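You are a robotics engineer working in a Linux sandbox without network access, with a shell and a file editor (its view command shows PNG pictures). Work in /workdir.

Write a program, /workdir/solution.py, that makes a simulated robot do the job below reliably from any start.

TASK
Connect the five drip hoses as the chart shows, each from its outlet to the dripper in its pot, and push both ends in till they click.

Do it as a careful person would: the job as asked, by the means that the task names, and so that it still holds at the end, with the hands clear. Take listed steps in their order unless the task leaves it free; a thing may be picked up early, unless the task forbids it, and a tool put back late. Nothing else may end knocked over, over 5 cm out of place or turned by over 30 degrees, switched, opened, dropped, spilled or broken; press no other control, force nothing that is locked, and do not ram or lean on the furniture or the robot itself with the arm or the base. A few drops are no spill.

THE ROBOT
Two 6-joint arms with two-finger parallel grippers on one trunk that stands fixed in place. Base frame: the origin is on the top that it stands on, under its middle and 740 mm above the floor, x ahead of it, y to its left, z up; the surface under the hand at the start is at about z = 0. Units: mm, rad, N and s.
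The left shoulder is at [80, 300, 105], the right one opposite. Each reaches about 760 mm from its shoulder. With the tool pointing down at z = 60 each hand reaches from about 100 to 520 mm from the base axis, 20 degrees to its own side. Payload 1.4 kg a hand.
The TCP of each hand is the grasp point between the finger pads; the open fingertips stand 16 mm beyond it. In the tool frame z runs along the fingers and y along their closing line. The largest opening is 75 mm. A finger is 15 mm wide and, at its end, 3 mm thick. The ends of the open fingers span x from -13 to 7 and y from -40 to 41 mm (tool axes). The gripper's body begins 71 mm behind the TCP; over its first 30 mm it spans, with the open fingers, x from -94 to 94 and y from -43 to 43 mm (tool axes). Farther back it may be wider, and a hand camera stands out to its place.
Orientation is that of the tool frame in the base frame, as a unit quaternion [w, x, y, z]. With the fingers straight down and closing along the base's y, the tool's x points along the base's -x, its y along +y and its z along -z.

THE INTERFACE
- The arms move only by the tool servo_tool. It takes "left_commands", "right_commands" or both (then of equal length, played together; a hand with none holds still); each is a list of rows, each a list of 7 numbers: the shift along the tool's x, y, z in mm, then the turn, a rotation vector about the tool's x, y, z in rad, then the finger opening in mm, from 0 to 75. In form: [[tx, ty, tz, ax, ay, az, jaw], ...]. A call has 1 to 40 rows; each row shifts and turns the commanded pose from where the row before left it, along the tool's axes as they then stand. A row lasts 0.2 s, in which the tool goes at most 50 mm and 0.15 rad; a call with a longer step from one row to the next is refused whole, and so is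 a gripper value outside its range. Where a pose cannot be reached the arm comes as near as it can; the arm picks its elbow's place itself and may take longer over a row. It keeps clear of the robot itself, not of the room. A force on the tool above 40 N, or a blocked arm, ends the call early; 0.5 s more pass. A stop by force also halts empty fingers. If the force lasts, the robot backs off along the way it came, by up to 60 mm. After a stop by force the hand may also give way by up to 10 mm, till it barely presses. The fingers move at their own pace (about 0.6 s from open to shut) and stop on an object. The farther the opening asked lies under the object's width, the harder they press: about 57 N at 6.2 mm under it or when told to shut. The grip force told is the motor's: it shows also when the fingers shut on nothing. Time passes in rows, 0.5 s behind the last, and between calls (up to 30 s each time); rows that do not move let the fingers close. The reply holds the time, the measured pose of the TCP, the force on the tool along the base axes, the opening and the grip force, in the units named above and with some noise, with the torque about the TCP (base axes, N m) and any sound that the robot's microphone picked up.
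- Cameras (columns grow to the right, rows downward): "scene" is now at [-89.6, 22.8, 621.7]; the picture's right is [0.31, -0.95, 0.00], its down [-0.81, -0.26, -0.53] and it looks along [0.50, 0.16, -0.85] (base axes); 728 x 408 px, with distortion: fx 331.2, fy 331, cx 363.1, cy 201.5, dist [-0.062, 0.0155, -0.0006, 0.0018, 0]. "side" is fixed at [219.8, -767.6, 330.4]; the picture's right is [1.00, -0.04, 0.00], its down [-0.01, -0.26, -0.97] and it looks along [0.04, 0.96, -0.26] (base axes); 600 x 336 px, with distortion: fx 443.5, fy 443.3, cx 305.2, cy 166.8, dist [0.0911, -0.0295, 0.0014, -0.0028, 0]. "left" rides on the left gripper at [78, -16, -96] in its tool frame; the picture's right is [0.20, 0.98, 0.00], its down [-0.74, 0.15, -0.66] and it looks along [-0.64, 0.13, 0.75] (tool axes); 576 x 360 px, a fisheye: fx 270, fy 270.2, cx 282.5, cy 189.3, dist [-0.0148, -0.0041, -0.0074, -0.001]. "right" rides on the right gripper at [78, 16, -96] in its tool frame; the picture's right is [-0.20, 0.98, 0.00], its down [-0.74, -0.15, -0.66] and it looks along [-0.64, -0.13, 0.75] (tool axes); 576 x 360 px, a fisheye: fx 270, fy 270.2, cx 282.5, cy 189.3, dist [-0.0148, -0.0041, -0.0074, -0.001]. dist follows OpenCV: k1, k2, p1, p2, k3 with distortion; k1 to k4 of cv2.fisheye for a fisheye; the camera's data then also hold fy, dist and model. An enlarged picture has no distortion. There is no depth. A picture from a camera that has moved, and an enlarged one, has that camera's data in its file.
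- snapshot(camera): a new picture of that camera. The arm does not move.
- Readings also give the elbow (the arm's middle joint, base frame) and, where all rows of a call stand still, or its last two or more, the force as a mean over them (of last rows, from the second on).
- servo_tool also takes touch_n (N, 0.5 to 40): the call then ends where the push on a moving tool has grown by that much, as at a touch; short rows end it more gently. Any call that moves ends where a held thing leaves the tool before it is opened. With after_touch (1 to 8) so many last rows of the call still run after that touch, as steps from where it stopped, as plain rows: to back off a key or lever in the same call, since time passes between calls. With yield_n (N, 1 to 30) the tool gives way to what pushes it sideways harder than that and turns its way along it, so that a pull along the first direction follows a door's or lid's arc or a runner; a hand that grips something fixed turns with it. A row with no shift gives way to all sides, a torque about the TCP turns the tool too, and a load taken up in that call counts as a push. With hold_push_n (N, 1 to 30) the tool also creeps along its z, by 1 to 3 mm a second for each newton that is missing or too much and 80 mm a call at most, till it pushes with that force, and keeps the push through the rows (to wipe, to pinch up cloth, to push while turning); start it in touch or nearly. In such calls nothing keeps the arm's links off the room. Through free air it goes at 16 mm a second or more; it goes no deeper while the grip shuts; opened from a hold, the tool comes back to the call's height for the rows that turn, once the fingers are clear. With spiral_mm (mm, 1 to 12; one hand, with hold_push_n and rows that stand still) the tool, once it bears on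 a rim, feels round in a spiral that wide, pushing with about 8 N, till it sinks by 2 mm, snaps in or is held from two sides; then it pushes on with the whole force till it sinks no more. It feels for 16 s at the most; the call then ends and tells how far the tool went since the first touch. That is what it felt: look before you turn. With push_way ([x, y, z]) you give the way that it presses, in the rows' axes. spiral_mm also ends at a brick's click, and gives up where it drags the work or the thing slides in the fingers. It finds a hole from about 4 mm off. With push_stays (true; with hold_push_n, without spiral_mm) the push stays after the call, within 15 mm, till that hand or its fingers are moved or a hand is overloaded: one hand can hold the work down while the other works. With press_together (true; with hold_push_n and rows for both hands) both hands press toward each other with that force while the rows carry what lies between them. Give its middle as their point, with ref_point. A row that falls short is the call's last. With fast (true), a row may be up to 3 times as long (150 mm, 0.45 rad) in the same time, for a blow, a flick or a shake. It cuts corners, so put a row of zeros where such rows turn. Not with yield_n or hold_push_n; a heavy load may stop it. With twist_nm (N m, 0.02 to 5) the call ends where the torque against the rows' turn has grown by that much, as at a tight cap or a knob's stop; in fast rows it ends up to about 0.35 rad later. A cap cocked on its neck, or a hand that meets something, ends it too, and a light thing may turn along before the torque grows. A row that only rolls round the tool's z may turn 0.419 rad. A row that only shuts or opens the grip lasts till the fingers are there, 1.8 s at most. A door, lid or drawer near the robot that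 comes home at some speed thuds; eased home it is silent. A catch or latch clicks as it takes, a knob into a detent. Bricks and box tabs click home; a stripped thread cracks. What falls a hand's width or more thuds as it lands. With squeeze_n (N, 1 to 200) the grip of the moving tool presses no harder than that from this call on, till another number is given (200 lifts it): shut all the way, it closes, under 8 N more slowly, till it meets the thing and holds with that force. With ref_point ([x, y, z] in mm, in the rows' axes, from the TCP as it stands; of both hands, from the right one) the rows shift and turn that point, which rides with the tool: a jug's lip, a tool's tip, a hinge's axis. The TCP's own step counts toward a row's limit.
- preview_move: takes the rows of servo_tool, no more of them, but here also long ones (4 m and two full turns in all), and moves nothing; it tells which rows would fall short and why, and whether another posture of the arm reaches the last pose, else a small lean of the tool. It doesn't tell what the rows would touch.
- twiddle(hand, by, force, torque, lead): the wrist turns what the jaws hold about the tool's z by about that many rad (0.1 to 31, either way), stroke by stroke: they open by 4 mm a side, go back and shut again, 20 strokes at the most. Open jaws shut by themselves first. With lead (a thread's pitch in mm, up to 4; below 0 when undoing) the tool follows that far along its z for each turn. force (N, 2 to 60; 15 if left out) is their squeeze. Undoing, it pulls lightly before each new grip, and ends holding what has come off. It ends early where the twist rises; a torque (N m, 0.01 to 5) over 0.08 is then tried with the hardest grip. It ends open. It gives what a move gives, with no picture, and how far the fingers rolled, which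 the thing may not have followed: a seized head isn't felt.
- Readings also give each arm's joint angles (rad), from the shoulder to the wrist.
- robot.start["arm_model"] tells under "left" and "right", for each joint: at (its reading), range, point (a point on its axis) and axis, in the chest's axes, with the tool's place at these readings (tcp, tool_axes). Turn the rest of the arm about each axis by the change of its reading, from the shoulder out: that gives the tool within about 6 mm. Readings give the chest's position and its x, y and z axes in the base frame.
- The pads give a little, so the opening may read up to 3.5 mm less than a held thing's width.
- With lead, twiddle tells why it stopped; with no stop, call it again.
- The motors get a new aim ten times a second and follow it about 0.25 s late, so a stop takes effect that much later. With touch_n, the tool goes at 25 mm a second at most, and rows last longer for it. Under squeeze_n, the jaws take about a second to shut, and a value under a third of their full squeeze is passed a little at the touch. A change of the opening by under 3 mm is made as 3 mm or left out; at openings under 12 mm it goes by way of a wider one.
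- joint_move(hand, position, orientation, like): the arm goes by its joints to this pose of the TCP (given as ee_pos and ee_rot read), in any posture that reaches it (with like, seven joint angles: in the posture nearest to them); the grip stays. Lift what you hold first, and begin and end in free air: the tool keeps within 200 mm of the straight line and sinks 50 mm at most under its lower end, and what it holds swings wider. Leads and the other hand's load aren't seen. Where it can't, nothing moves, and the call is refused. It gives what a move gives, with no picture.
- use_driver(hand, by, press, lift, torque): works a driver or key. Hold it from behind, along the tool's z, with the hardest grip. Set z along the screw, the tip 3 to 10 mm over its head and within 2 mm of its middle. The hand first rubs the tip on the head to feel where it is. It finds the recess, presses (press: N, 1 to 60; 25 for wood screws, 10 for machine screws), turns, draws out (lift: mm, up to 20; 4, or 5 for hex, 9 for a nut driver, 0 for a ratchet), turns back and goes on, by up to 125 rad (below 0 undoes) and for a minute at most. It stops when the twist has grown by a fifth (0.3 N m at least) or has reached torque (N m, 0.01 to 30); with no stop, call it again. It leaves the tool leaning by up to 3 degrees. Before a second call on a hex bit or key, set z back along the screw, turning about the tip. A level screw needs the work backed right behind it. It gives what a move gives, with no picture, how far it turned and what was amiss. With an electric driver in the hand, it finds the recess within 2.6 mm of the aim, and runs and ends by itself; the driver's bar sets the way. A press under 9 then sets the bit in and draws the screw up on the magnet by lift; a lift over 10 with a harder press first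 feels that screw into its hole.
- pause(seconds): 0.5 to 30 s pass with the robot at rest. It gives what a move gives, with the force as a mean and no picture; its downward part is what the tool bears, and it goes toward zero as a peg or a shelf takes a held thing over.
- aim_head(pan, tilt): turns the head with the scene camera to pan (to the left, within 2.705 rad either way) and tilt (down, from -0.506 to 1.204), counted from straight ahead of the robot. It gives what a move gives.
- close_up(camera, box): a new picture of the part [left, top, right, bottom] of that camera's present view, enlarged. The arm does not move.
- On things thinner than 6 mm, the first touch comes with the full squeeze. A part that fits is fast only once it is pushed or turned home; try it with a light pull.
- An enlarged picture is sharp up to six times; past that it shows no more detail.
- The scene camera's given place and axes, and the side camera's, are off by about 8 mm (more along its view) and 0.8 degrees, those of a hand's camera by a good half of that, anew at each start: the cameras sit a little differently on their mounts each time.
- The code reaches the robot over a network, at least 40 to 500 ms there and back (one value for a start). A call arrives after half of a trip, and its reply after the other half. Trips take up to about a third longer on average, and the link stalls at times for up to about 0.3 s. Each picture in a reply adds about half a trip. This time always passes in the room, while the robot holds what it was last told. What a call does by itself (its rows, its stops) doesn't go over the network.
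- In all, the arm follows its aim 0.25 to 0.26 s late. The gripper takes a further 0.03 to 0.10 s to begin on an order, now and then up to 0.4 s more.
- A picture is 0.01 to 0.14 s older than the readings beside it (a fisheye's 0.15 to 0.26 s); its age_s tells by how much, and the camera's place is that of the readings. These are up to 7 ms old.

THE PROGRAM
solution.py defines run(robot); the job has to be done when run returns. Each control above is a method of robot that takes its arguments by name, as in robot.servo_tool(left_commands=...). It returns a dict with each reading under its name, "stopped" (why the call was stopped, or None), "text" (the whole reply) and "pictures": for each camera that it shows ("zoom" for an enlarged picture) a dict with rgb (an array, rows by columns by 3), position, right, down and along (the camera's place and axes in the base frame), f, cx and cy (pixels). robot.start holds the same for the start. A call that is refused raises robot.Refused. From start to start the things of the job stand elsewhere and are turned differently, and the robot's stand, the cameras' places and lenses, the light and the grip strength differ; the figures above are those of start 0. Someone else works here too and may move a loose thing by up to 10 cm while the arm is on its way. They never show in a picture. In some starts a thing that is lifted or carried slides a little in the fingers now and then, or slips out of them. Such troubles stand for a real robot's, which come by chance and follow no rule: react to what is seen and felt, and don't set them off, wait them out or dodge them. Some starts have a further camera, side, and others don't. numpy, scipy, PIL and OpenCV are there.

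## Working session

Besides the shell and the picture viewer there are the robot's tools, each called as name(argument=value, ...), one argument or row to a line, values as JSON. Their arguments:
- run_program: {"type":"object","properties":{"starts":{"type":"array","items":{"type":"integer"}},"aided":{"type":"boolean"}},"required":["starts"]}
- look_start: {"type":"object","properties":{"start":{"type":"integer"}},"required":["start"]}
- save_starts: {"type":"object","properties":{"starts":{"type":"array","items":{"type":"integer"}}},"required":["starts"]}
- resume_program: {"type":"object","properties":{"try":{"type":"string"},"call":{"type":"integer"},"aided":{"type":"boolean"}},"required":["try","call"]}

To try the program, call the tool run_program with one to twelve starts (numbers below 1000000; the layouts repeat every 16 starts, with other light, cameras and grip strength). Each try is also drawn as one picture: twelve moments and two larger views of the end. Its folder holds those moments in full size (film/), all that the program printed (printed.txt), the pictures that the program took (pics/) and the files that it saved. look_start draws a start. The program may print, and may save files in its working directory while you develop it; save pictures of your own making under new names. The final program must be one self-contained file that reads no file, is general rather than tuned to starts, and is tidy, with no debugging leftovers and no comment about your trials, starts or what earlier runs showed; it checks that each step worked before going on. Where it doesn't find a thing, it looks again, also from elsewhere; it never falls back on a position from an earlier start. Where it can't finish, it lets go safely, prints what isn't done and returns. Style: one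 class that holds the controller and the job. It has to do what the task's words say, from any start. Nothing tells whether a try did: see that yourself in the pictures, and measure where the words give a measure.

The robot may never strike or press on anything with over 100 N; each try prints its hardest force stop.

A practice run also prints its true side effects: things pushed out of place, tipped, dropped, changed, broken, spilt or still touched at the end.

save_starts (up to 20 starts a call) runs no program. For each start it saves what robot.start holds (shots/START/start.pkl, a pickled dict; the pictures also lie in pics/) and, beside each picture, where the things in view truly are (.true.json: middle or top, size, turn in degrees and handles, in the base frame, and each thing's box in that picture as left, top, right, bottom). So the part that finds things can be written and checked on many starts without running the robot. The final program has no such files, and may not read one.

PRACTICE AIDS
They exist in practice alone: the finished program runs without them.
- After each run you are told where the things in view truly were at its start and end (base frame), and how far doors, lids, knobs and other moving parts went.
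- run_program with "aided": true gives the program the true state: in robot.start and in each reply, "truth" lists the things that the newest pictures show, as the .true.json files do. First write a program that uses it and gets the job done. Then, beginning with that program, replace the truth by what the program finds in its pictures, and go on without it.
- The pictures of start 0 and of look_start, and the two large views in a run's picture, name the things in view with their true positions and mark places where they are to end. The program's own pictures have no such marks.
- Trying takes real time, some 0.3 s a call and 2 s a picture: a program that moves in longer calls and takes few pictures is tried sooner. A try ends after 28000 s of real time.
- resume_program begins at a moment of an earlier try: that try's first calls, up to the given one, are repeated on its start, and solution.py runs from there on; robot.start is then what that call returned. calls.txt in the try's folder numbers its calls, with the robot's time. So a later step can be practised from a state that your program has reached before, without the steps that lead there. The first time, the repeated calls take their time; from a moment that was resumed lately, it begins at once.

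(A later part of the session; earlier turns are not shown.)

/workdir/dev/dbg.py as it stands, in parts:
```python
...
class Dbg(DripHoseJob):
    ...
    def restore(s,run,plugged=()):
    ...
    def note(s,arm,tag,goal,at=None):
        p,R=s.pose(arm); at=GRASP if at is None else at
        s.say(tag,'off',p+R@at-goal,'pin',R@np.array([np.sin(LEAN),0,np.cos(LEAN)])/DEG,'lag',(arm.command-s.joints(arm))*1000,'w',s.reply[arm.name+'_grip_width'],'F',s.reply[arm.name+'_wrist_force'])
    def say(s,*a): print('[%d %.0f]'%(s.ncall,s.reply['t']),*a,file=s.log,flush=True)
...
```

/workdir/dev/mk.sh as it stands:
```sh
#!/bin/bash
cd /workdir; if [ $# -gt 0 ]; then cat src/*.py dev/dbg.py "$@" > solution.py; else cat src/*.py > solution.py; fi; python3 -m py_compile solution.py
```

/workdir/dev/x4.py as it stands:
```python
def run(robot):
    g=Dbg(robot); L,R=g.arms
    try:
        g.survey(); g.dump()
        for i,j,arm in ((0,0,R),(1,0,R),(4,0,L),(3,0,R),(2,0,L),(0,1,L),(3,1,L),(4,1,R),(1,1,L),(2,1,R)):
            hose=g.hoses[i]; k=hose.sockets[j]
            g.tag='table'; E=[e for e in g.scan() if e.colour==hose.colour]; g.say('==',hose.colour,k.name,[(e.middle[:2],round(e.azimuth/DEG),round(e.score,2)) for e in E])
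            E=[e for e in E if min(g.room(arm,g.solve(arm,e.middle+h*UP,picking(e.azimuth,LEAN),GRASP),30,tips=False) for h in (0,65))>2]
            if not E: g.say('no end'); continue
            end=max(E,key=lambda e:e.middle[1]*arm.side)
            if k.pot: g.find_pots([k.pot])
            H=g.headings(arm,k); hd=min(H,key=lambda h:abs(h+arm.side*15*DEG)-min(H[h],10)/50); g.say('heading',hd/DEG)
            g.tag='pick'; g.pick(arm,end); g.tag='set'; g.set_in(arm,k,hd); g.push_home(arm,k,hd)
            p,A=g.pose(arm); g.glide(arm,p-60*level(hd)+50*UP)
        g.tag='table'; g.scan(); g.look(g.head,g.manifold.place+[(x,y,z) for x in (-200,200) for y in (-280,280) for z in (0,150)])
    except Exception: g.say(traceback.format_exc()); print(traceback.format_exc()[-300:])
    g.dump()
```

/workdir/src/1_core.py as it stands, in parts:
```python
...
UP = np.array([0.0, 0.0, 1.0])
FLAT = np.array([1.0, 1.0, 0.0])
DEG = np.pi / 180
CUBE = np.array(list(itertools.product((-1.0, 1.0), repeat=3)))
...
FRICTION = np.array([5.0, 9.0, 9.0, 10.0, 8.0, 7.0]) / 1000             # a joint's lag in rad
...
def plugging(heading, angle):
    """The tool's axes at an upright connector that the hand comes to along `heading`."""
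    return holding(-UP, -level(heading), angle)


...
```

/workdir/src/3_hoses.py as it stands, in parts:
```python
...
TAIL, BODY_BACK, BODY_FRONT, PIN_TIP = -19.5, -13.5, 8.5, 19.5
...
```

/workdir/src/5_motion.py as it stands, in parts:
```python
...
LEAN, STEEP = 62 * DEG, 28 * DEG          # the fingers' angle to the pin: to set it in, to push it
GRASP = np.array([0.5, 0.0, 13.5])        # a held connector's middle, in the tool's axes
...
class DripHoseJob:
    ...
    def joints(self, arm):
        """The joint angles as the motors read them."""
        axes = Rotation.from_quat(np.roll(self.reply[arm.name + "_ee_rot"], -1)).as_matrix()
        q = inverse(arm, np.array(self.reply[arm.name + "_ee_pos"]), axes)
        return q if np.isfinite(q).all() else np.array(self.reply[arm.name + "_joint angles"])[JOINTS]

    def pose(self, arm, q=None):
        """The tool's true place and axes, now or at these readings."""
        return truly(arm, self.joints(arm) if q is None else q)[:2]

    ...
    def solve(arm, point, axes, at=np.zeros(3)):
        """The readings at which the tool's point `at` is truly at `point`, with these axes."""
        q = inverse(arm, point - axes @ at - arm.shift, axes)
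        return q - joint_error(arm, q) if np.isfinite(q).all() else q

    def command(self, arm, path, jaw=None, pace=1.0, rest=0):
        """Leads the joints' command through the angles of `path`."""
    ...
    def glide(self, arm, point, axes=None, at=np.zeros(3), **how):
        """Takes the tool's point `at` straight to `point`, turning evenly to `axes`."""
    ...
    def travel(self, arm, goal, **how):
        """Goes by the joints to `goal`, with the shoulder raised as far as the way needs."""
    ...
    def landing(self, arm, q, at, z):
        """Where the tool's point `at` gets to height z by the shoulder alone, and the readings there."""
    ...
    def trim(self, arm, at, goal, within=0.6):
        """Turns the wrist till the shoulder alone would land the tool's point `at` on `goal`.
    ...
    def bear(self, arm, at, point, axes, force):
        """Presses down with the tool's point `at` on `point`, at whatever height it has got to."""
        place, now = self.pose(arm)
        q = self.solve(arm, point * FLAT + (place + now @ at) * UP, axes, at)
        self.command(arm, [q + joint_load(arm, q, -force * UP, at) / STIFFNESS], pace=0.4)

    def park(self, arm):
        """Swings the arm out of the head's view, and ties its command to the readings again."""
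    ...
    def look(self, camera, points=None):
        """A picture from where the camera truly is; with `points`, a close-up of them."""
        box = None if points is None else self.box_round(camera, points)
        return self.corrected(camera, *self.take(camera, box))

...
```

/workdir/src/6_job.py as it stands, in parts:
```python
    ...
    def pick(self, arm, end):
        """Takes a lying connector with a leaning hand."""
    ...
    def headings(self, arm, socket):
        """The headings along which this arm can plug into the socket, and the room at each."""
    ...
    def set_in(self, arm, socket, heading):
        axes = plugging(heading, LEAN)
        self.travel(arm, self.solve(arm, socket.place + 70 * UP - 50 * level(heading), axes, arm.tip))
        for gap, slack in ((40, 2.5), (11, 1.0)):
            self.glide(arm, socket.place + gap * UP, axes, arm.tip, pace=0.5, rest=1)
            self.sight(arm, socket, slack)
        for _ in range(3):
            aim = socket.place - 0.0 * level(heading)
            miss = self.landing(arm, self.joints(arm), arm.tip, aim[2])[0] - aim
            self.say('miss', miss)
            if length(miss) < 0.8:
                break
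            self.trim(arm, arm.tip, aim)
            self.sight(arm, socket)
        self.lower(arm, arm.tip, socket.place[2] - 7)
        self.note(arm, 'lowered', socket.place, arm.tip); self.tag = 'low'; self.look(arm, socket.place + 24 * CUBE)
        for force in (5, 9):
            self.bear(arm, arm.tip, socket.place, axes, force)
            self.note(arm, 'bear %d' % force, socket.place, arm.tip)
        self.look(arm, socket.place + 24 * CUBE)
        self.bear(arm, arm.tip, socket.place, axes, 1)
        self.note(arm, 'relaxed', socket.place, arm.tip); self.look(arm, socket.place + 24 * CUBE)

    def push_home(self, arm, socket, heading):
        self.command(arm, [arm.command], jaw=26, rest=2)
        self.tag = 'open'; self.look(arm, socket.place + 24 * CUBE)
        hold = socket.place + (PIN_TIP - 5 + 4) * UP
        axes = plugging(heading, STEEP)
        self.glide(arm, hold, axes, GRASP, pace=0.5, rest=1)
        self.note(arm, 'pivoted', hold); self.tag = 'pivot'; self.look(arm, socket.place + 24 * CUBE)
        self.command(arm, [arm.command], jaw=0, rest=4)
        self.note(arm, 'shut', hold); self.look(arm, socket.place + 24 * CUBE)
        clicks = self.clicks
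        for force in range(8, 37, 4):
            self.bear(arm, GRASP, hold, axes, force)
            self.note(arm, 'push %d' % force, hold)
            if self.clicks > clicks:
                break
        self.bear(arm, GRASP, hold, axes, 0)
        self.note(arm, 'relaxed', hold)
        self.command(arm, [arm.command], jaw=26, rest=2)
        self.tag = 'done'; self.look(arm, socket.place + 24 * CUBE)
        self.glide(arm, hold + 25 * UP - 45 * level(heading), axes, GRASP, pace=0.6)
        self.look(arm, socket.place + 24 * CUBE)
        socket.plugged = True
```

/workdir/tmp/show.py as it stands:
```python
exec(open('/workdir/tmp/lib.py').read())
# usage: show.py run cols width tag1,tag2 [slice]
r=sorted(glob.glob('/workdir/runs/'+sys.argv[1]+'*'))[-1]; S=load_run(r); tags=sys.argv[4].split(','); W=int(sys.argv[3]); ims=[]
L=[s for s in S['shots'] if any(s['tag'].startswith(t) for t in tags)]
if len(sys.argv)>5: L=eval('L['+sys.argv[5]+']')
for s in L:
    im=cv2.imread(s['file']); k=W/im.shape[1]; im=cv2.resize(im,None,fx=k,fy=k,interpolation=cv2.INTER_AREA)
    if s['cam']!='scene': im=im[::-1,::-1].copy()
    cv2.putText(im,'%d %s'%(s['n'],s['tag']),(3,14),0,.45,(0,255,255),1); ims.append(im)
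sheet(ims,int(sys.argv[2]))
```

run_program(
  starts=[109],
  aided=true,
)

```text
start 109: the program ran to its end; ended at 198 s after 132 calls; force stops 0; side effects: none; picture: runs/027_start109/film.png
truly, at the start (base frame, mm): green drip hose middle [206.0, -104.0, 3.0]; green hose connector middle [174.0, 120.0, 6.0], turned -168.0 degrees; green hose connector middle [242.0, -327.0, 6.0], turned -169.0 degrees; black drip hose middle [302.0, 18.0, 3.0]; black hose connector middle [306.0, 245.0, 6.0], turned 178.0 degrees; black hose connector middle [299.0, -208.0, 6.0], turned 178.0 degrees; white drip hose middle [155.0, -162.0, 3.0]; white hose connector middle [108.0, 59.0, 6.0], turned -169.0 degrees; white hose connector middle [201.0, -384.0, 6.0], turned -169.0 degrees; brown drip hose middle [242.0, 21.0, 3.0]; brown hose connector middle [243.0, 246.0, 6.0], turned 173.0 degrees; brown hose connector middle [285.0, -198.0, 6.0], turned -163.0 degrees; grey drip hose middle [205.0, -41.0, 4.0]; grey hose connector middle [214.0, 185.0, 6.0], turned -178.0 degrees; grey hose connector middle [203.0, -266.0, 6.0], turned -171.0 degrees; purple orchid pot middle [407.0, -272.0, 74.0], turned -95.0 degrees
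truly, at the end (base frame, mm): green drip hose middle [288.0, 79.0, 28.0]; green hose connector middle [172.0, 113.0, 6.0], turned 172.0 degrees; green hose connector middle [367.0, 83.0, 53.0], turned -170.0 degrees; black drip hose middle [303.0, 18.0, 3.0]; black hose connector middle [306.0, 245.0, 6.0], turned 179.0 degrees; black hose connector middle [308.0, -208.0, 6.0], turned -175.0 degrees; white drip hose middle [155.0, -162.0, 3.0]; white hose connector middle [108.0, 59.0, 6.0], turned -169.0 degrees; white hose connector middle [201.0, -384.0, 6.0], turned -169.0 degrees; brown drip hose middle [248.0, 16.0, 3.0]; brown hose connector middle [243.0, 241.0, 6.0], turned 176.0 degrees; brown hose connector middle [293.0, -204.0, 6.0], turned -160.0 degrees; grey drip hose middle [211.0, -40.0, 5.0]; grey hose connector middle [214.0, 185.0, 6.0], turned 179.0 degrees; grey hose connector middle [203.0, -266.0, 6.0], turned -173.0 degrees; purple orchid pot middle [407.0, -272.0, 74.0], turned -95.0 degrees
'; g.set_in(arm,k,hd); g.push_home(arm,k,hd)
                  ~~~~~~^^^^^^^^^
  File "solution.py", line 957, in pick
    self.sight(arm)
    ~~~~~~~~~~^^^^^
  File "solution.py", line 982, in sight
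    raise RuntimeError("the pin is not in the fingers")
RuntimeError: the pin is not in the fingers
```

```bash
cd /workdir; grep -v push runs/027_start109/log.txt | cut -c1-170 | sed -n 4,40p; python3 tmp/show.py 027 4 380 pick,table
```

```text
[61 95] == green outlet 1 [(array([174.4, 119.3]), 100, np.float64(1.1)), (array([ 246.3, -325.5]), -79, np.float64(0.99))]
[61 95] heading 10.0
[63 109] seen 65 [-2.3 -1.4  0. ] -2.0 1.11
[65 110] seen 30 [ 0. -1.  0.] 0.8 1.12
[69 116] down off [ 1.3 -0.9  0.6] pin [ 10.6 -56.3   2. ] lag [ -7.4  22.8  19.5 -16.3  -2.9  -0.6] w 29.9 F [-1.4, 3.4, 8.5]
[70 119] shut off [ 6.3 -0.5  0.1] pin [ 10.8 -56.2   2.5] lag [ -7.9  16.4  20.1   5.9 -18.1  -0.7] w 11.2 F [0.3, 2.8, 6.2]
[72 120] pin [-0.8  0.2  0.7  0. ] 0.58
[75 127] pin [ 0.1 -0.1 -0.7 -0. ] 0.64
[75 127] socket [ 0.1  0.3 17.5] 0.56
[77 129] pin [-0.1  0.1  0.4  0. ] 0.59
[77 129] socket [-0.1 -0.8 -0.4] 0.46
[77 129] miss [-0.5 -1.   0. ]
[87 138] pin [-0.   0.2  0.4  0. ] 0.58
[87 138] socket [0.  0.4 0. ] 0.45
[87 138] miss [1.  0.4 0. ]
[89 139] pin [0.  0.  0.4 0. ] 0.58
[89 139] socket [-0.3 -0.1  0. ] 0.44
[89 139] miss [ 0.2 -0.   0. ]
[90 141] lowered off [ 0.3 -0.1 -1.9] pin [ -0.9  -1.  -57.3] lag [-1.  20.1 -2.3  7.5 -3.   3.5] w 10.9 F [-2.3, -3.8, 0.9]
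[92 143] bear 5 off [-1.7  1.  -3.3] pin [ -0.5  -0.7 -57.3] lag [ -0.1  27.3  26.8  58.8 -21.4  13.2] w 10.9 F [0.1, 1.6, 6.3]
[93 144] bear 9 off [-1.1  0.1 -5.2] pin [ -0.6  -0.4 -57.3] lag [  2.4  51.6  39.5 118.4 -50.2   9.2] w 10.9 F [1.9, 1.0, 7.7]
[95 146] relaxed off [-0.3  0.2 -3.8] pin [ -0.4   0.1 -57.3] lag [ 2.2 10.2  8.8  2.3  1.7 -0.3] w 10.9 F [-1.3, -0.9, 2.1]
[99 152] pivoted off [-1.8 -1.3  0.1] pin [-31.7  -6.1 -47.4] lag [ -6.5  12.  -12.6   4.9  -7.1   9.3] w 25.8 F [-3.4, -3.5, -1.0]
[101 155] shut off [-1.2 -0.6  0.6] pin [-31.7  -6.2 -47.3] lag [-6.3  4.4  2.7 -5.7 -7.   9. ] w 11.2 F [-3.1, -3.3, -0.5]
[107 160] !! servo_tool None snap
[108 164] relaxed off [-1.5 -0.6 -6.9] pin [-31.5  -5.7 -47.5] lag [ -1.9   6.8   6.2 -14.   -0.3   1.1] w 11.2 F [-2.0, -2.3, 0.0]
[117 174] == black outlet 2 [(array([305.3, 245.7]), 88, np.float64(0.99)), (array([ 302., -207.]), -91, np.float64(0.92))]
[117 174] heading 10.0
[119 183] seen 65 [-1.6 -2.   0. ] 1.1 1.03
[121 185] seen 30 [0.3 0.7 0. ] 1.0 1.04
[129 194] down off [2.5 0.7 9.6] pin [  2.4 -57.2   2.2] lag [ -8.7  39.5  23.6 -52.1 -17.3  -2.7] w 30.3 F [-0.4, 3.0, 10.7]
[130 196] shut off [-2.7 -3.5  9.6] pin [  2.2 -57.2   3.3] lag [ -8.4  33.9  17.  -71.6 -15.3  -5.2] w 0.0 F [-2.4, 1.6, 8.2]
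[132 197] pin [ 3.2  0.3 -0.2 -0. ] 0.31
[132 197] Traceback (most recent call last):
  File "solution.py", line 1102, in run
                  ~~~~~~^^^^^^^^^
  File "solution.py", line 957, in pick
```

View /workdir/tmp/a.png

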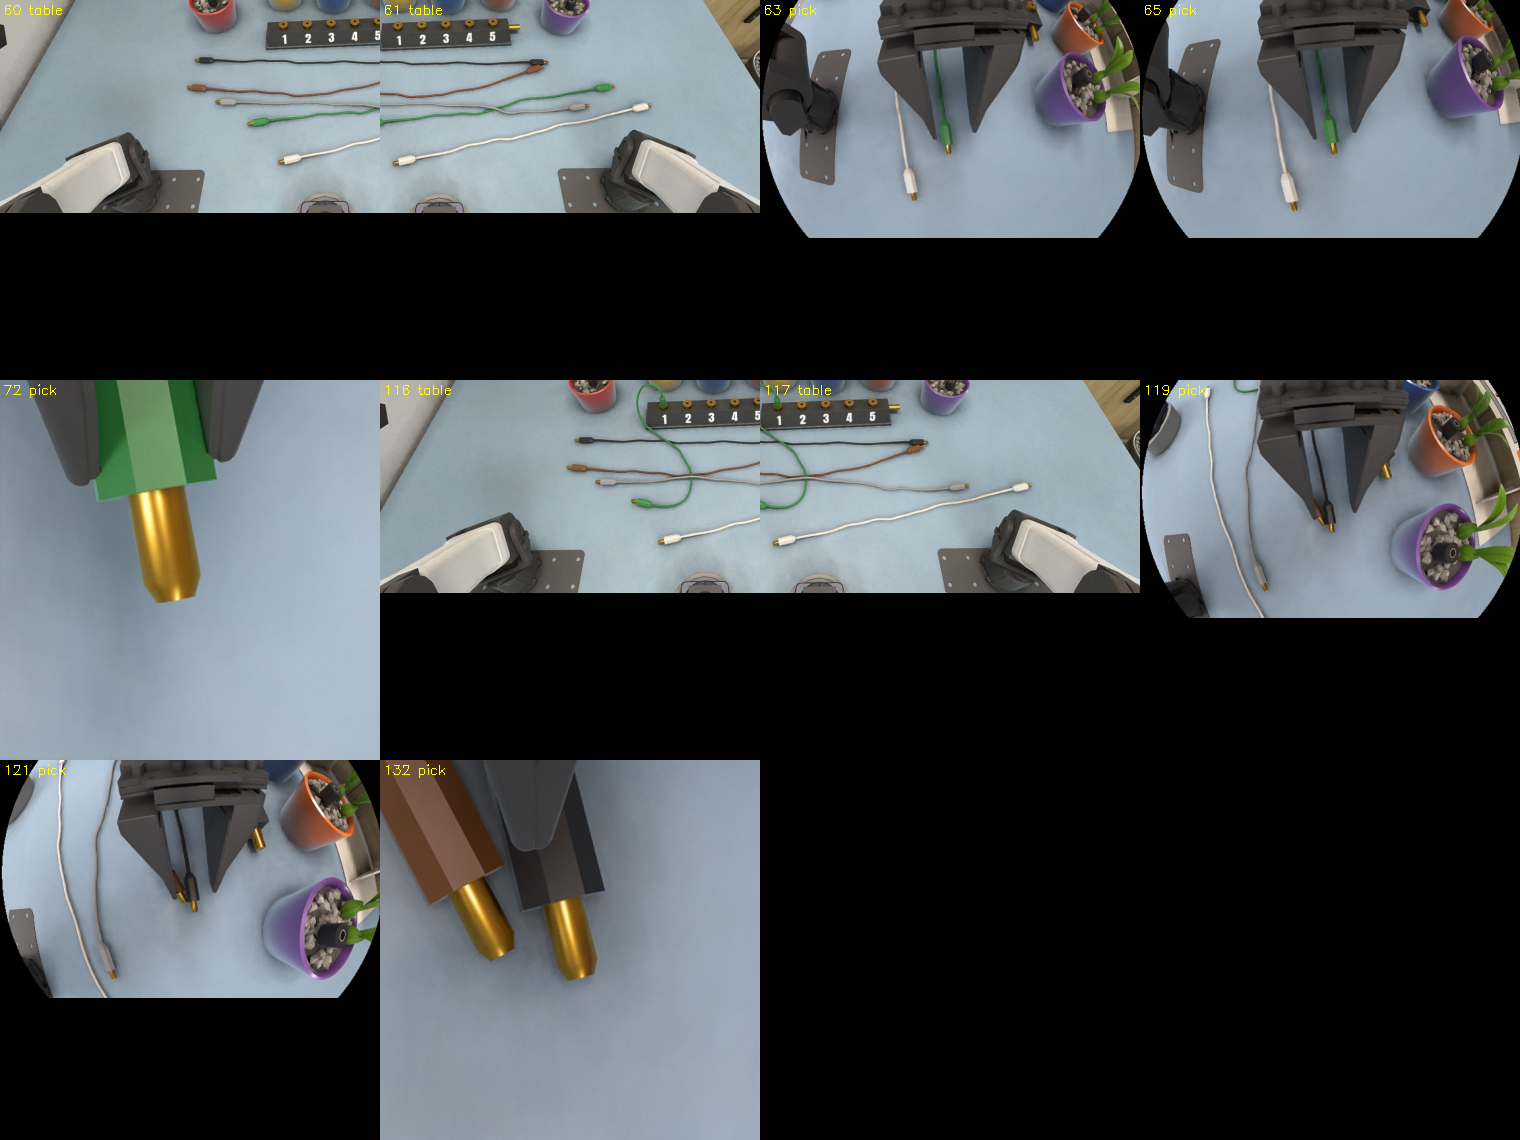

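```bash
cd /workdir && python3 - <<'E'
p='dev/x4.py'; s=open(p).read()
s=s.replace("""            g.tag='pick'; g.pick(arm,end); g.tag='set'; g.set_in(arm,k,hd); g.push_home(arm,k,hd)
""","""            try: g.tag='pick'; g.pick(arm,end); g.tag='set'; g.set_in(arm,k,hd); g.push_home(arm,k,hd)
            except RuntimeError as e: g.say('FAIL',e); g.command(arm,[g.joints(arm)],jaw=30,rest=2)
""").replace("H=g.headings(arm,k); hd","H=g.headings(arm,k)\n            if not H: g.say('no heading'); continue\n            hd")
open(p,'w').write(s)
p='src/6_job.py'; s=open(p).read()
s=s.replace("; self.tag = 'low'; self.look(arm, socket.place + 24 * CUBE)","; self.tag = 'low'")
s=s.replace("        self.look(arm, socket.place + 24 * CUBE)\n        self.bear(arm, arm.tip, socket.place, axes, 1)","        self.bear(arm, arm.tip, socket.place, axes, 1)")
s=s.replace("        self.tag = 'open'; self.look(arm, socket.place + 24 * CUBE)\n","")
s=s.replace("self.note(arm, 'shut', hold); self.look(arm, socket.place + 24 * CUBE)","self.note(arm, 'shut', hold)")
s=s.replace("        self.tag = 'done'; self.look(arm, socket.place + 24 * CUBE)\n","        self.tag = 'done'\n")
open(p,'w').write(s)
E
bash dev/mk.sh dev/x4.py
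```

```text
(no output)
```

run_program(
  starts=[126,167],
  aided=true,
)

```text
start 126: the program ran to its end; ended at 602 s after 382 calls; force stops 1, the hardest at 40 N; side effects: none; picture: runs/028_start126/film.png
truly, at the start (base frame, mm): green drip hose middle [244.0, 72.0, 5.0]; green hose connector middle [231.0, 294.0, 6.0], turned -173.0 degrees; green hose connector middle [270.0, -149.0, 6.0], turned -175.0 degrees; black drip hose middle [371.0, -48.0, 3.0]; black hose connector middle [334.0, 176.0, 6.0], turned -171.0 degrees; black hose connector middle [409.0, -271.0, 6.0], turned -171.0 degrees; white drip hose middle [253.0, -54.0, 3.0]; white hose connector middle [258.0, 171.0, 6.0], turned -175.0 degrees; white hose connector middle [249.0, -279.0, 6.0], turned -178.0 degrees; brown drip hose middle [310.0, 78.0, 3.0]; brown hose connector middle [288.0, 303.0, 6.0], turned -175.0 degrees; brown hose connector middle [331.0, -148.0, 6.0], turned -175.0 degrees; grey drip hose middle [225.0, 16.0, 3.0]; grey hose connector middle [221.0, 243.0, 6.0], turned -179.0 degrees; grey hose connector middle [230.0, -210.0, 6.0], turned -179.0 degrees; red orchid pot middle [453.0, 278.0, 74.0], turned -101.0 degrees
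truly, at the end (base frame, mm): green drip hose middle [396.0, 65.0, 20.0]; green hose connector middle [366.0, -87.0, 10.0], turned -39.0 degrees; green hose connector middle [460.0, 146.0, 6.0], turned -148.0 degrees; black drip hose middle [422.0, 60.0, 55.0]; black hose connector middle [339.0, 170.0, 6.0], turned -170.0 degrees; black hose connector middle [428.0, 74.0, 53.0], turned -170.0 degrees; white drip hose middle [538.0, -107.0, 112.0]; white hose connector middle [427.0, 24.0, 53.0], turned -10.0 degrees; white hose connector middle [526.0, -241.0, 90.0], turned -67.0 degrees; brown drip hose middle [539.0, 90.0, 130.0]; brown hose connector middle [489.0, 138.0, 107.0], turned -10.0 degrees; brown hose connector middle [438.0, -21.0, 56.0], turned -50.0 degrees; grey drip hose middle [448.0, -54.0, 57.0]; grey hose connector middle [476.0, -65.0, 6.0], turned 172.0 degrees; grey hose connector middle [330.0, -41.0, 6.0], turned 136.0 degrees; red orchid pot middle [453.0, 278.0, 74.0], turned -101.0 degrees

start 167: the program ran to its end; ended at 412 s after 299 calls; force stops 0; side effects: none; picture: runs/028_start167/film.png
truly, at the start (base frame, mm): green drip hose middle [323.0, -153.0, 4.0]; green hose connector middle [359.0, 69.0, 6.0], turned 172.0 degrees; green hose connector middle [296.0, -378.0, 6.0], turned 178.0 degrees; black drip hose middle [367.0, -79.0, 3.0]; black hose connector middle [371.0, 148.0, 6.0], turned 179.0 degrees; black hose connector middle [363.0, -305.0, 6.0], turned 178.0 degrees; white drip hose middle [187.0, -165.0, 3.0]; white hose connector middle [173.0, 61.0, 6.0], turned -177.0 degrees; white hose connector middle [201.0, -391.0, 6.0], turned -177.0 degrees; brown drip hose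 middle [331.0, -48.0, 3.0]; brown hose connector middle [331.0, 179.0, 6.0], turned 178.0 degrees; brown hose connector middle [328.0, -274.0, 6.0], turned 177.0 degrees; grey drip hose middle [206.0, -46.0, 3.0]; grey hose connector middle [190.0, 180.0, 6.0], turned -177.0 degrees; grey hose connector middle [221.0, -272.0, 6.0], turned -176.0 degrees; purple orchid pot middle [437.0, -327.0, 74.0], turned -82.0 degrees
truly, at the end (base frame, mm): green drip hose middle [408.0, -9.0, 34.0]; green hose connector middle [359.0, 73.0, 6.0], turned 159.0 degrees; green hose connector middle [362.0, 39.0, 9.0], turned 79.0 degrees; black drip hose middle [367.0, -79.0, 3.0]; black hose connector middle [371.0, 148.0, 6.0], turned 179.0 degrees; black hose connector middle [363.0, -305.0, 6.0], turned 179.0 degrees; white drip hose middle [368.0, -194.0, 53.0]; white hose connector middle [226.0, -46.0, 6.0], turned -139.0 degrees; white hose connector middle [419.0, -329.0, 107.0], turned -172.0 degrees; brown drip hose middle [533.0, -89.0, 120.0]; brown hose connector middle [511.0, 40.0, 110.0], turned -3.0 degrees; brown hose connector middle [410.0, -127.0, 53.0], turned -170.0 degrees; grey drip hose middle [436.0, -93.0, 79.0]; grey hose connector middle [283.0, 27.0, 6.0], turned -139.0 degrees; grey hose connector middle [491.0, -206.0, 107.0], turned -170.0 degrees; purple orchid pot middle [439.0, -327.0, 74.0], turned -83.0 degrees
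```

```bash
cd /workdir; for r in 028_start126 028_start167; do echo $r; grep -E "==|FAIL|!!|no |lowered|relaxed|heading" runs/$r/log.txt | sed -E 's/pin \[.*//; s/np.float64//g; s/array//g' | cut -c1-130; done
```

```text
028_start126
[61 97] == green outlet 1 [(([224.6, 297.2]), 94, (1.08)), (([ 263.7, -147.5]), -88, (1.11))]
[61 97] heading 20.0
[81 133] lowered off [ 2.4  2.4 -0.3] 
[84 138] relaxed off [1.5 3.1 0.3] 
[95 152] !! servo_tool stopped in row 2 (right hand): the force on the tool passed its limit at 40 N (the readings are from after 
[95 154] FAIL the right arm stopped: stopped in row 2 (right hand): the force on the tool passed its limit at 40 N (the readings a
[101 163] == black outlet 2 [(([326.9, 178.1]), 99, (0.76)), (([ 402. , -269.7]), -80, (0.97))]
[101 163] heading 10.0
[131 207] lowered off [ 0.4 -0.4 -0.6] 
[134 211] relaxed off [-0.9 -0.5 -4.3] 
[143 224] !! servo_tool None snap
[144 227] relaxed off [-2.2  0.5 -3.9] 
[152 238] == grey outlet 5 [(([215.3, 245.6]), 89, (1.04)), (([ 224.6, -209.3]), -89, (1.0))]
[152 238] heading -10.0
[171 273] lowered off [ 0.2 -2.1 -1. ] 
[174 278] relaxed off [ 0.  -2.  -0.4] 
[185 293] !! servo_tool stopped in row 2 (left hand): the arm was blocked (hand on something outside); the commanded pose is now t
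[185 294] FAIL the left arm stopped: stopped in row 2 (left hand): the arm was blocked (hand on something outside); the commanded 
[191 308] == brown outlet 4 [(([280.7, 303.5]), 98, (1.07)), (([ 324.7, -146.7]), -86, (1.01))]
[191 308] heading 10.0
[214 346] lowered off [1.  0.9 0.4] 
[217 350] relaxed off [0.1 2.1 0.5] 
[231 373] relaxed off [23.  30.1 44.9] 
[239 384] == white outlet 3 [(([250.7, 173.4]), 94, (0.98)), (([ 244. , -276.8]), -99, (0.96))]
[239 384] heading -10.0
[260 420] lowered off [ 0.  -0.3 -2.2] 
[263 425] relaxed off [-1.2 -1.8 -4.5] 
[273 439] !! servo_tool None snap
[274 442] relaxed off [-4.7 -1.  -8.4] 
[282 452] == green the blue pot [(([361.7, -84. ]), -167, (1.06))]
[282 452] no end
[284 452] == brown the yellow pot [(([281., 301.]), 99, (1.08))]
[287 452] heading -10.0
[310 493] lowered off [-0.4 -0.7 -1.9] 
[313 498] relaxed off [-1.  -1.1 -4.6] 
[324 513] !! servo_tool None snap
[325 517] relaxed off [-1.2 -1.2 -6.6] 
[333 526] == grey the orange pot [(([324. , -38.4]), -134, (0.93))]
[333 526] no end
[335 526] == black the red pot [(([332.7, 171.7]), 101, (1.0))]
[335 526] no end
[337 526] == white the purple pot [(([ 245.7, -272.3]), -122, (1.03))]
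[340 526] heading 10.0
[359 567] lowered off [ 3.3  0.9 -0.4] 
[362 572] relaxed off [ 2.5  0.6 -0.4] 
[375 590] !! servo_tool stopped in row 2 (right hand): the arm was blocked (hand on something outside); the commanded pose is now 
[375 591] FAIL the right arm stopped: stopped in row 2 (right hand): the arm was blocked (hand on something outside); the commande
028_start167
[59 85] == green outlet 1 [(([355.7,  70.5]), 80, (1.11)), (([ 292.3, -376.7]), -93, (1.05))]
[59 85] heading 10.0
[83 121] lowered off [ 1.3  1.1 -0.2] 
[86 125] relaxed off [ 0.9  1.4 -0.3] 
[98 140] !! servo_tool stopped in row 2 (right hand): the arm was blocked (hand on something outside); the commanded pose is now t
[98 141] FAIL the right arm stopped: stopped in row 2 (right hand): the arm was blocked (hand on something outside); the commanded
[104 149] == black outlet 2 [(([366.7, 148. ]), 90, (0.98)), (([ 359. , -304.6]), -92, (0.96))]
[104 149] no end
[106 149] == grey outlet 5 [(([187.7, 180.7]), 94, (1.02)), (([ 219. , -272.3]), -87, (0.96))]
[106 149] no heading
[108 149] == brown outlet 4 [(([327.3, 179. ]), 90, (1.11)), (([ 323.7, -273.7]), -91, (1.03))]
[108 149] heading 10.0
[136 193] lowered off [-0.2  0.1 -2.6] 
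[139 197] relaxed off [-0.1 -0.4 -4.2] 
[149 210] !! servo_tool None snap
[150 213] relaxed off [-1.5 -0.1 -8. ] 
[158 221] == white outlet 3 [(([170.3,  62. ]), 96, (1.02)), (([ 199. , -391.2]), -86, (0.92))]
[158 221] no end
[160 221] == green the blue pot [(([356.3,  75.1]), 70, (1.04)), (([364.5,  41.5]), -165, (0.79))]
[160 221] no end
[162 221] == brown the yellow pot [(([327.3, 169.8]), 85, (1.08))]
[165 221] heading -10.0
[178 256] FAIL the yellow pot is not to be seen
[184 264] == grey the orange pot [(([187.7, 180.7]), 95, (1.02)), (([ 219. , -272.3]), -87, (0.95))]
[187 264] heading 10.0
[221 308] lowered off [ 0.6 -0.1 -2. ] 
[224 312] relaxed off [ 0.1  1.1 -5.2] 
[234 324] !! servo_tool None snap
[235 328] relaxed off [-1.2 -0.4 -5.6] 
[243 336] == black the red pot [(([366.7, 147.7]), 90, (0.99)), (([ 359. , -304.6]), -92, (0.97))]
[243 336] no end
[245 336] == white the purple pot [(([170.,  62.]), 95, (0.99)), (([ 199. , -391.5]), -88, (0.92))]
[248 336] heading 10.0
[273 377] lowered off [ 2.9 -1.3 -0.6] 
[276 381] relaxed off [-0.2 -1.3 -3.8] 
[290 398] !! servo_tool None snap
[290 401] relaxed off [-3.5 -1.1 -9.7] 
```

```bash
cd /workdir && python3 tmp/show.py 028_start126 8 235 low,pivot,done
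```

```text
(no output)
```

View /workdir/tmp/a.png

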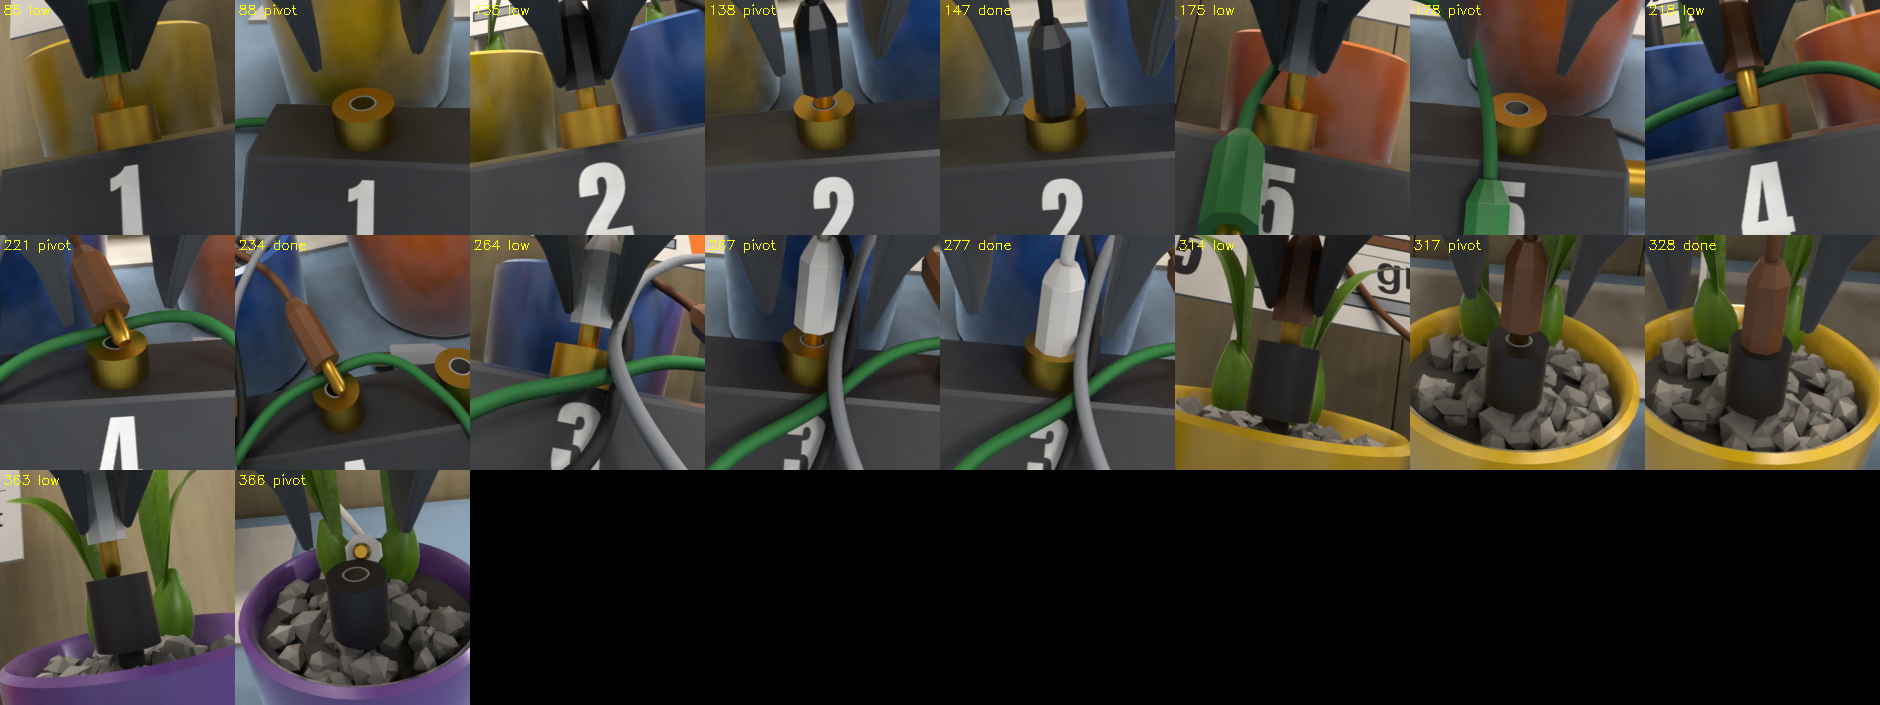

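```bash
cd /workdir && ls -l --time-style=full-iso runs/028_start126 | cut -c24-100; ls -l --time-style=full-iso runs/028_start167/log.txt | cut -c24-100; python3 - <<'E'
import glob,os
fs=sorted(glob.glob('/workdir/runs/028_start126/pics/*.png')); print(len(fs), [round(os.path.getmtime(f)-os.path.getmtime(fs[0])) for f in fs[::10]])
E
sed -n '/== green outlet/,/pivoted/p;/== white the purple/,/pivoted/p' runs/028_start126/log.txt | cut -c1-150; sed -n '/== green outlet/,/pivoted/p' runs/028_start167/log.txt | cut -c1-150
```

```text
t    8369 1970-01-01 00:00:00.000000000 +0000 calls.txt
t    4096 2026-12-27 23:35:23.883037588 +0000 film
t 1471124 1970-01-01 00:00:00.000000000 +0000 film.png
t   18977 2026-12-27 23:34:58.660864043 +0000 log.txt
t   12288 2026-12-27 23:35:08.654527485 +0000 pics
t       0 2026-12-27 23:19:12.501125327 +0000 printed.txt
t   56245 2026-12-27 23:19:12.031593587 +0000 solution.py
t  410341 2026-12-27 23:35:08.671036861 +0000 state.pkl
t 12383 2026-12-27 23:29:07.752448499 +0000 runs/028_start167/log.txt
124 [0, 0, 0, 0, 0, 0, 0, 0, 0, 0, 0, 0, 0]
[61 97] == green outlet 1 [(array([224.6, 297.2]), 94, np.float64(1.08)), (array([ 263.7, -147.5]), -88, np.float64(1.11))]
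[61 97] heading 20.0
[63 108] seen 65 [ 0.  -2.3  0. ] 0.5 1.09
[65 110] seen 30 [ 0.3 -0.3  0. ] -1.2 1.14
[69 116] down off [ 0.4 -1.6  2.9] pin [  1.7 -57.3   1.5] lag [-4.4 30.4  4.6 -8.8 -0.6  2.2] w 30.0 F [-0.9, 0.2, 5.0]
[70 118] shut off [-0.3 -2.9  3.2] pin [  1.7 -57.2   2.2] lag [ -4.9  21.8   9.8 -20.5  -2.6   1.8] w 11.0 F [-1.6, -0.5, 3.6]
[72 120] pin [-2.3  0.4  2.2  0. ] 0.57
[75 126] pin [ 0.1 -0.1 -0.7 -0. ] 0.61
[75 126] socket [-0.2  0.3 11.3] 0.49
[77 128] pin [-0.1  0.   0.3  0. ] 0.50
[77 128] socket [ 0.4 -0.2 -0.9] 0.44
[77 128] miss [-1.4 -1.2  0. ]
[80 131] pin [ 0.  -0.1  0.7 -0. ] 0.51
[80 131] socket [ 0.1 -0.1  0.3] 0.45
[80 131] miss [0.8 0.1 0. ]
[81 133] lowered off [ 2.4  2.4 -0.3] pin [ -0.1  -0.  -57.3] lag [-4.  15.   5.6  2.4 -4.8  2.5] w 11.0 F [-3.0, -4.1, 0.8]
[82 134] bear 5 off [ 0.2  3.4 -1.1] pin [ -0.    0.5 -57.3] lag [ -0.9  26.5  30.2  96.6 -18.2  -2.5] w 11.0 F [3.5, 4.9, 4.9]
[83 136] bear 9 off [-0.3  2.8 -3.2] pin [ -0.1   0.3 -57.3] lag [ -1.1  52.9  48.4 165.6 -36.9  -2.6] w 11.0 F [1.9, 4.3, 7.5]
[84 138] relaxed off [1.5 3.1 0.3] pin [  0.4   0.9 -57.3] lag [-0.3  6.7  9.7 28.1 -4.7 -3.9] w 11.0 F [1.1, 2.9, 0.8]
[87 144] pivoted off [ 0.1 -0.1  2.5] pin [-30.2 -10.8 -47.5] lag [-3.6  4.7  9.5 -3.  -4.5  5.4] w 26.0 F [-3.9, -7.3, -2.0]
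[337 526] == white the purple pot [(array([ 245.7, -272.3]), -122, np.float64(1.03))]
[340 526] heading 10.0
[342 543] seen 65 [-1.7 -2.7  0. ] 4.1 0.98
[344 545] seen 30 [0. 1. 0.] -0.9 1.04
[348 551] down off [ 1.2 -0.3  1.1] pin [-27.2 -50.4   2.3] lag [ -4.   35.2  17.9 -17.4   0.8   1.3] w 29.9 F [0.2, 2.1, 7.2]
[349 553] shut off [ 1.9 -1.   1.2] pin [-27.1 -50.4   2.9] lag [ -4.3  25.9  23.8 -22.9  -5.5   0.3] w 11.0 F [0.7, 2.3, 7.4]
[351 555] pin [1.  0.3 0.6 0. ] 0.59
[354 562] pin [ 0.  -0.2 -0.6 -0. ] 0.61
[354 562] socket [0.  0.4 6.8] 0.60
[356 564] pin [ 0.   0.1 -0.8  0. ] 0.60
[356 564] socket [-0.2 -0.5 -0.5] 0.58
[356 564] miss [-0.7 -0.6  0. ]
[358 565] pin [ 0.  -0.   0.2  0. ] 0.60
[358 565] socket [0.1 0.1 0.3] 0.59
[358 565] miss [-0.3  0.2  0. ]
[359 567] lowered off [ 3.3  0.9 -0.4] pin [ -0.6   0.  -57.3] lag [ 4.8 17.4  5.1 16.2 -0.6  6.1] w 11.0 F [-1.7, 0.3, 2.7]
[360 569] bear 5 off [ 1.6  0.3 -1.5] pin [ -0.3   0.  -57.3] lag [ 1.6 16.3 37.9 98.1  4.9  1.7] w 11.0 F [1.8, 0.0, 6.6]
[361 570] bear 9 off [ 1.1  0.3 -3.2] pin [ -0.3   0.  -57.3] lag [  1.4  38.8  56.4 183.6   4.9   1.9] w 11.0 F [2.6, 0.7, 9.3]
[362 572] relaxed off [ 2.5  0.6 -0.4] pin [  0.3   0.1 -57.3] lag [ 0.7  2.3 15.6 19.8  3.6  1.6] w 11.0 F [0.8, -0.6, 2.4]
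[365 578] pivoted off [ 0.3 -1.  -0.2] pin [-31.6  -5.5 -47.5] lag [ 3.4  8.1 -8.4 10.2  3.3 -0.7] w 26.0 F [-3.3, -1.6, -1.1]
[59 85] == green outlet 1 [(array([355.7,  70.5]), 80, np.float64(1.11)), (array([ 292.3, -376.7]), -93, np.float64(1.05))]
[59 85] heading 10.0
[61 96] seen 65 [-0.4 -1.3  0. ] -0.6 1.11
[63 98] seen 30 [-1.3 -1.7  0. ] -0.7 1.11
[67 103] down off [ 0.  -0.9 -0.9] pin [ -4.3 -57.1   1. ] lag [ -4.   24.4   7.4 -10.2   5.2  -5. ] w 29.9 F [-0.6, 3.4, 5.5]
[68 105] shut off [ 3.4 -1.9 -0.9] pin [ -4.  -57.1   1.5] lag [-4.2 16.1 11.6 -0.5 -6.5 -1.9] w 11.1 F [-1.2, 0.8, 3.6]
[70 106] pin [-1.8  0.1  0.6 -0. ] 0.53
[73 113] pin [0.1 0.2 0.  0. ] 0.51
[73 113] socket [-0.3  0.3 11.2] 0.49
[75 114] pin [-0.1 -0.2 -0.8 -0. ] 0.57
[75 114] socket [ 0.1 -0.1 -1.5] 0.43
[75 114] miss [-0.5 -2.1  0. ]
[80 118] pin [ 0.   0.1 -0.4  0. ] 0.55
[80 118] socket [-0.3 -0.4  0. ] 0.44
[80 118] miss [-0.8 -0.3  0. ]
[82 119] pin [-0.1  0.   0.3  0. ] 0.56
[82 119] socket [ 0.   0.2 -0.3] 0.44
[82 119] miss [ 0.1 -0.3  0. ]
[83 121] lowered off [ 1.3  1.1 -0.2] pin [ -0.4   0.4 -57.3] lag [-3.6 19.1  0.7  5.4  3.6  0.3] w 11.1 F [-0.8, -2.7, 1.6]
[84 122] bear 5 off [ 0.3  1.2 -1.5] pin [ -0.5   0.4 -57.3] lag [  2.5  23.3  30.9  76.5 -19.   -9.9] w 11.1 F [2.1, 2.3, 2.4]
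[85 124] bear 9 off [-1.8  2.7 -3.1] pin [ -0.4   0.6 -57.3] lag [ -1.9  50.   39.8 156.3 -35.8  -6.9] w 11.1 F [1.8, 2.0, 9.1]
[86 125] relaxed off [ 0.9  1.4 -0.3] pin [  0.2   0.6 -57.3] lag [ 0.4  9.   8.8 16.6 -5.  -6.4] w 11.1 F [-1.4, -1.2, 0.4]
[89 131] pivoted off [-1.7 -1.   0.5] pin [-31.5  -5.6 -47.6] lag [ -6.2  19.4 -23.7  16.8  -8.5   4.1] w 26.0 F [-2.6, -1.2, -0.7]
```

View /workdir/runs/028_start126/film.png

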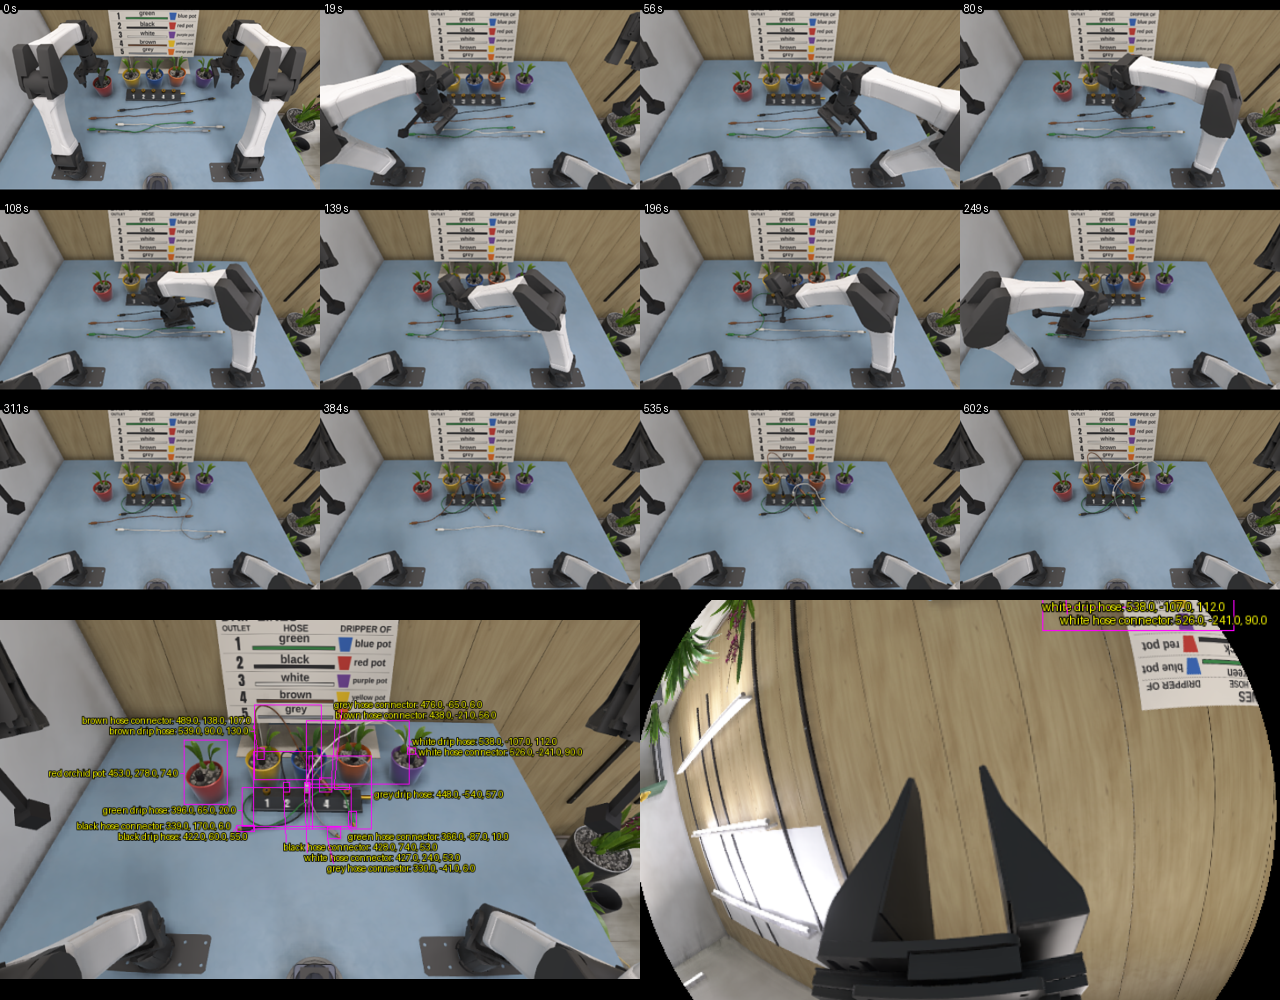

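```bash
cd /workdir
cat > dev/x5.py <<'E'
def run(robot):
    g=Dbg(robot); rng=np.random.default_rng(0)
    try:
        g.restore('024_start53'); tip=GRASP+PIN_TIP*np.array([np.sin(LEAN),0,np.cos(LEAN)])
        for arm,S,hd in ((g.arms[1],np.array([330,0,60.]),20),(g.arms[0],np.array([370,130,70.]),-10)):
            axes=plugging(hd*DEG,LEAN); g.travel(arm,g.solve(arm,S+70*UP,axes,tip),jaw=0)
            for rep in range(5):
              for mode in ('plain','centre','centre+fast'):
                T=S+rng.normal(0,5,3)*FLAT
                g.glide(arm,T+30*UP,axes,tip,pace=.5); g.glide(arm,T+11*UP,axes,tip,pace=.5); n=g.ncall; g.trim(arm,tip,T); n=g.ncall-n
                q0=g.joints(arm); lag=arm.command-q0; m0=g.landing(arm,q0,tip,T[2])[0]-T
                if mode!='plain': g.command(arm,[q0]); 
                q1=g.joints(arm)
                q=arm.command.copy(); q[1]=g.landing(arm,q1,tip,T[2]-2)[1][1]+FRICTION[1]; g.command(arm,[q],pace=1 if 'fast' in mode else .12)
                q2=g.joints(arm); p,R=g.pose(arm)
                g.say('%-12s'%mode,n,'before',m0[:2],'after',(g.landing(arm,q2,tip,T[2])[0]-T)[:2],'z %.1f'%(p+R@tip-T)[2],'lag',np.int32(lag*1000),'dq1',np.int32((q1-q0)*1000),'dq2',np.int32((q2-q1)*1000))
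            g.park(arm)
    except Exception: g.say(traceback.format_exc()); print(traceback.format_exc()[-300:])
E
bash dev/mk.sh dev/x5.py
```

```text
(no output)
```

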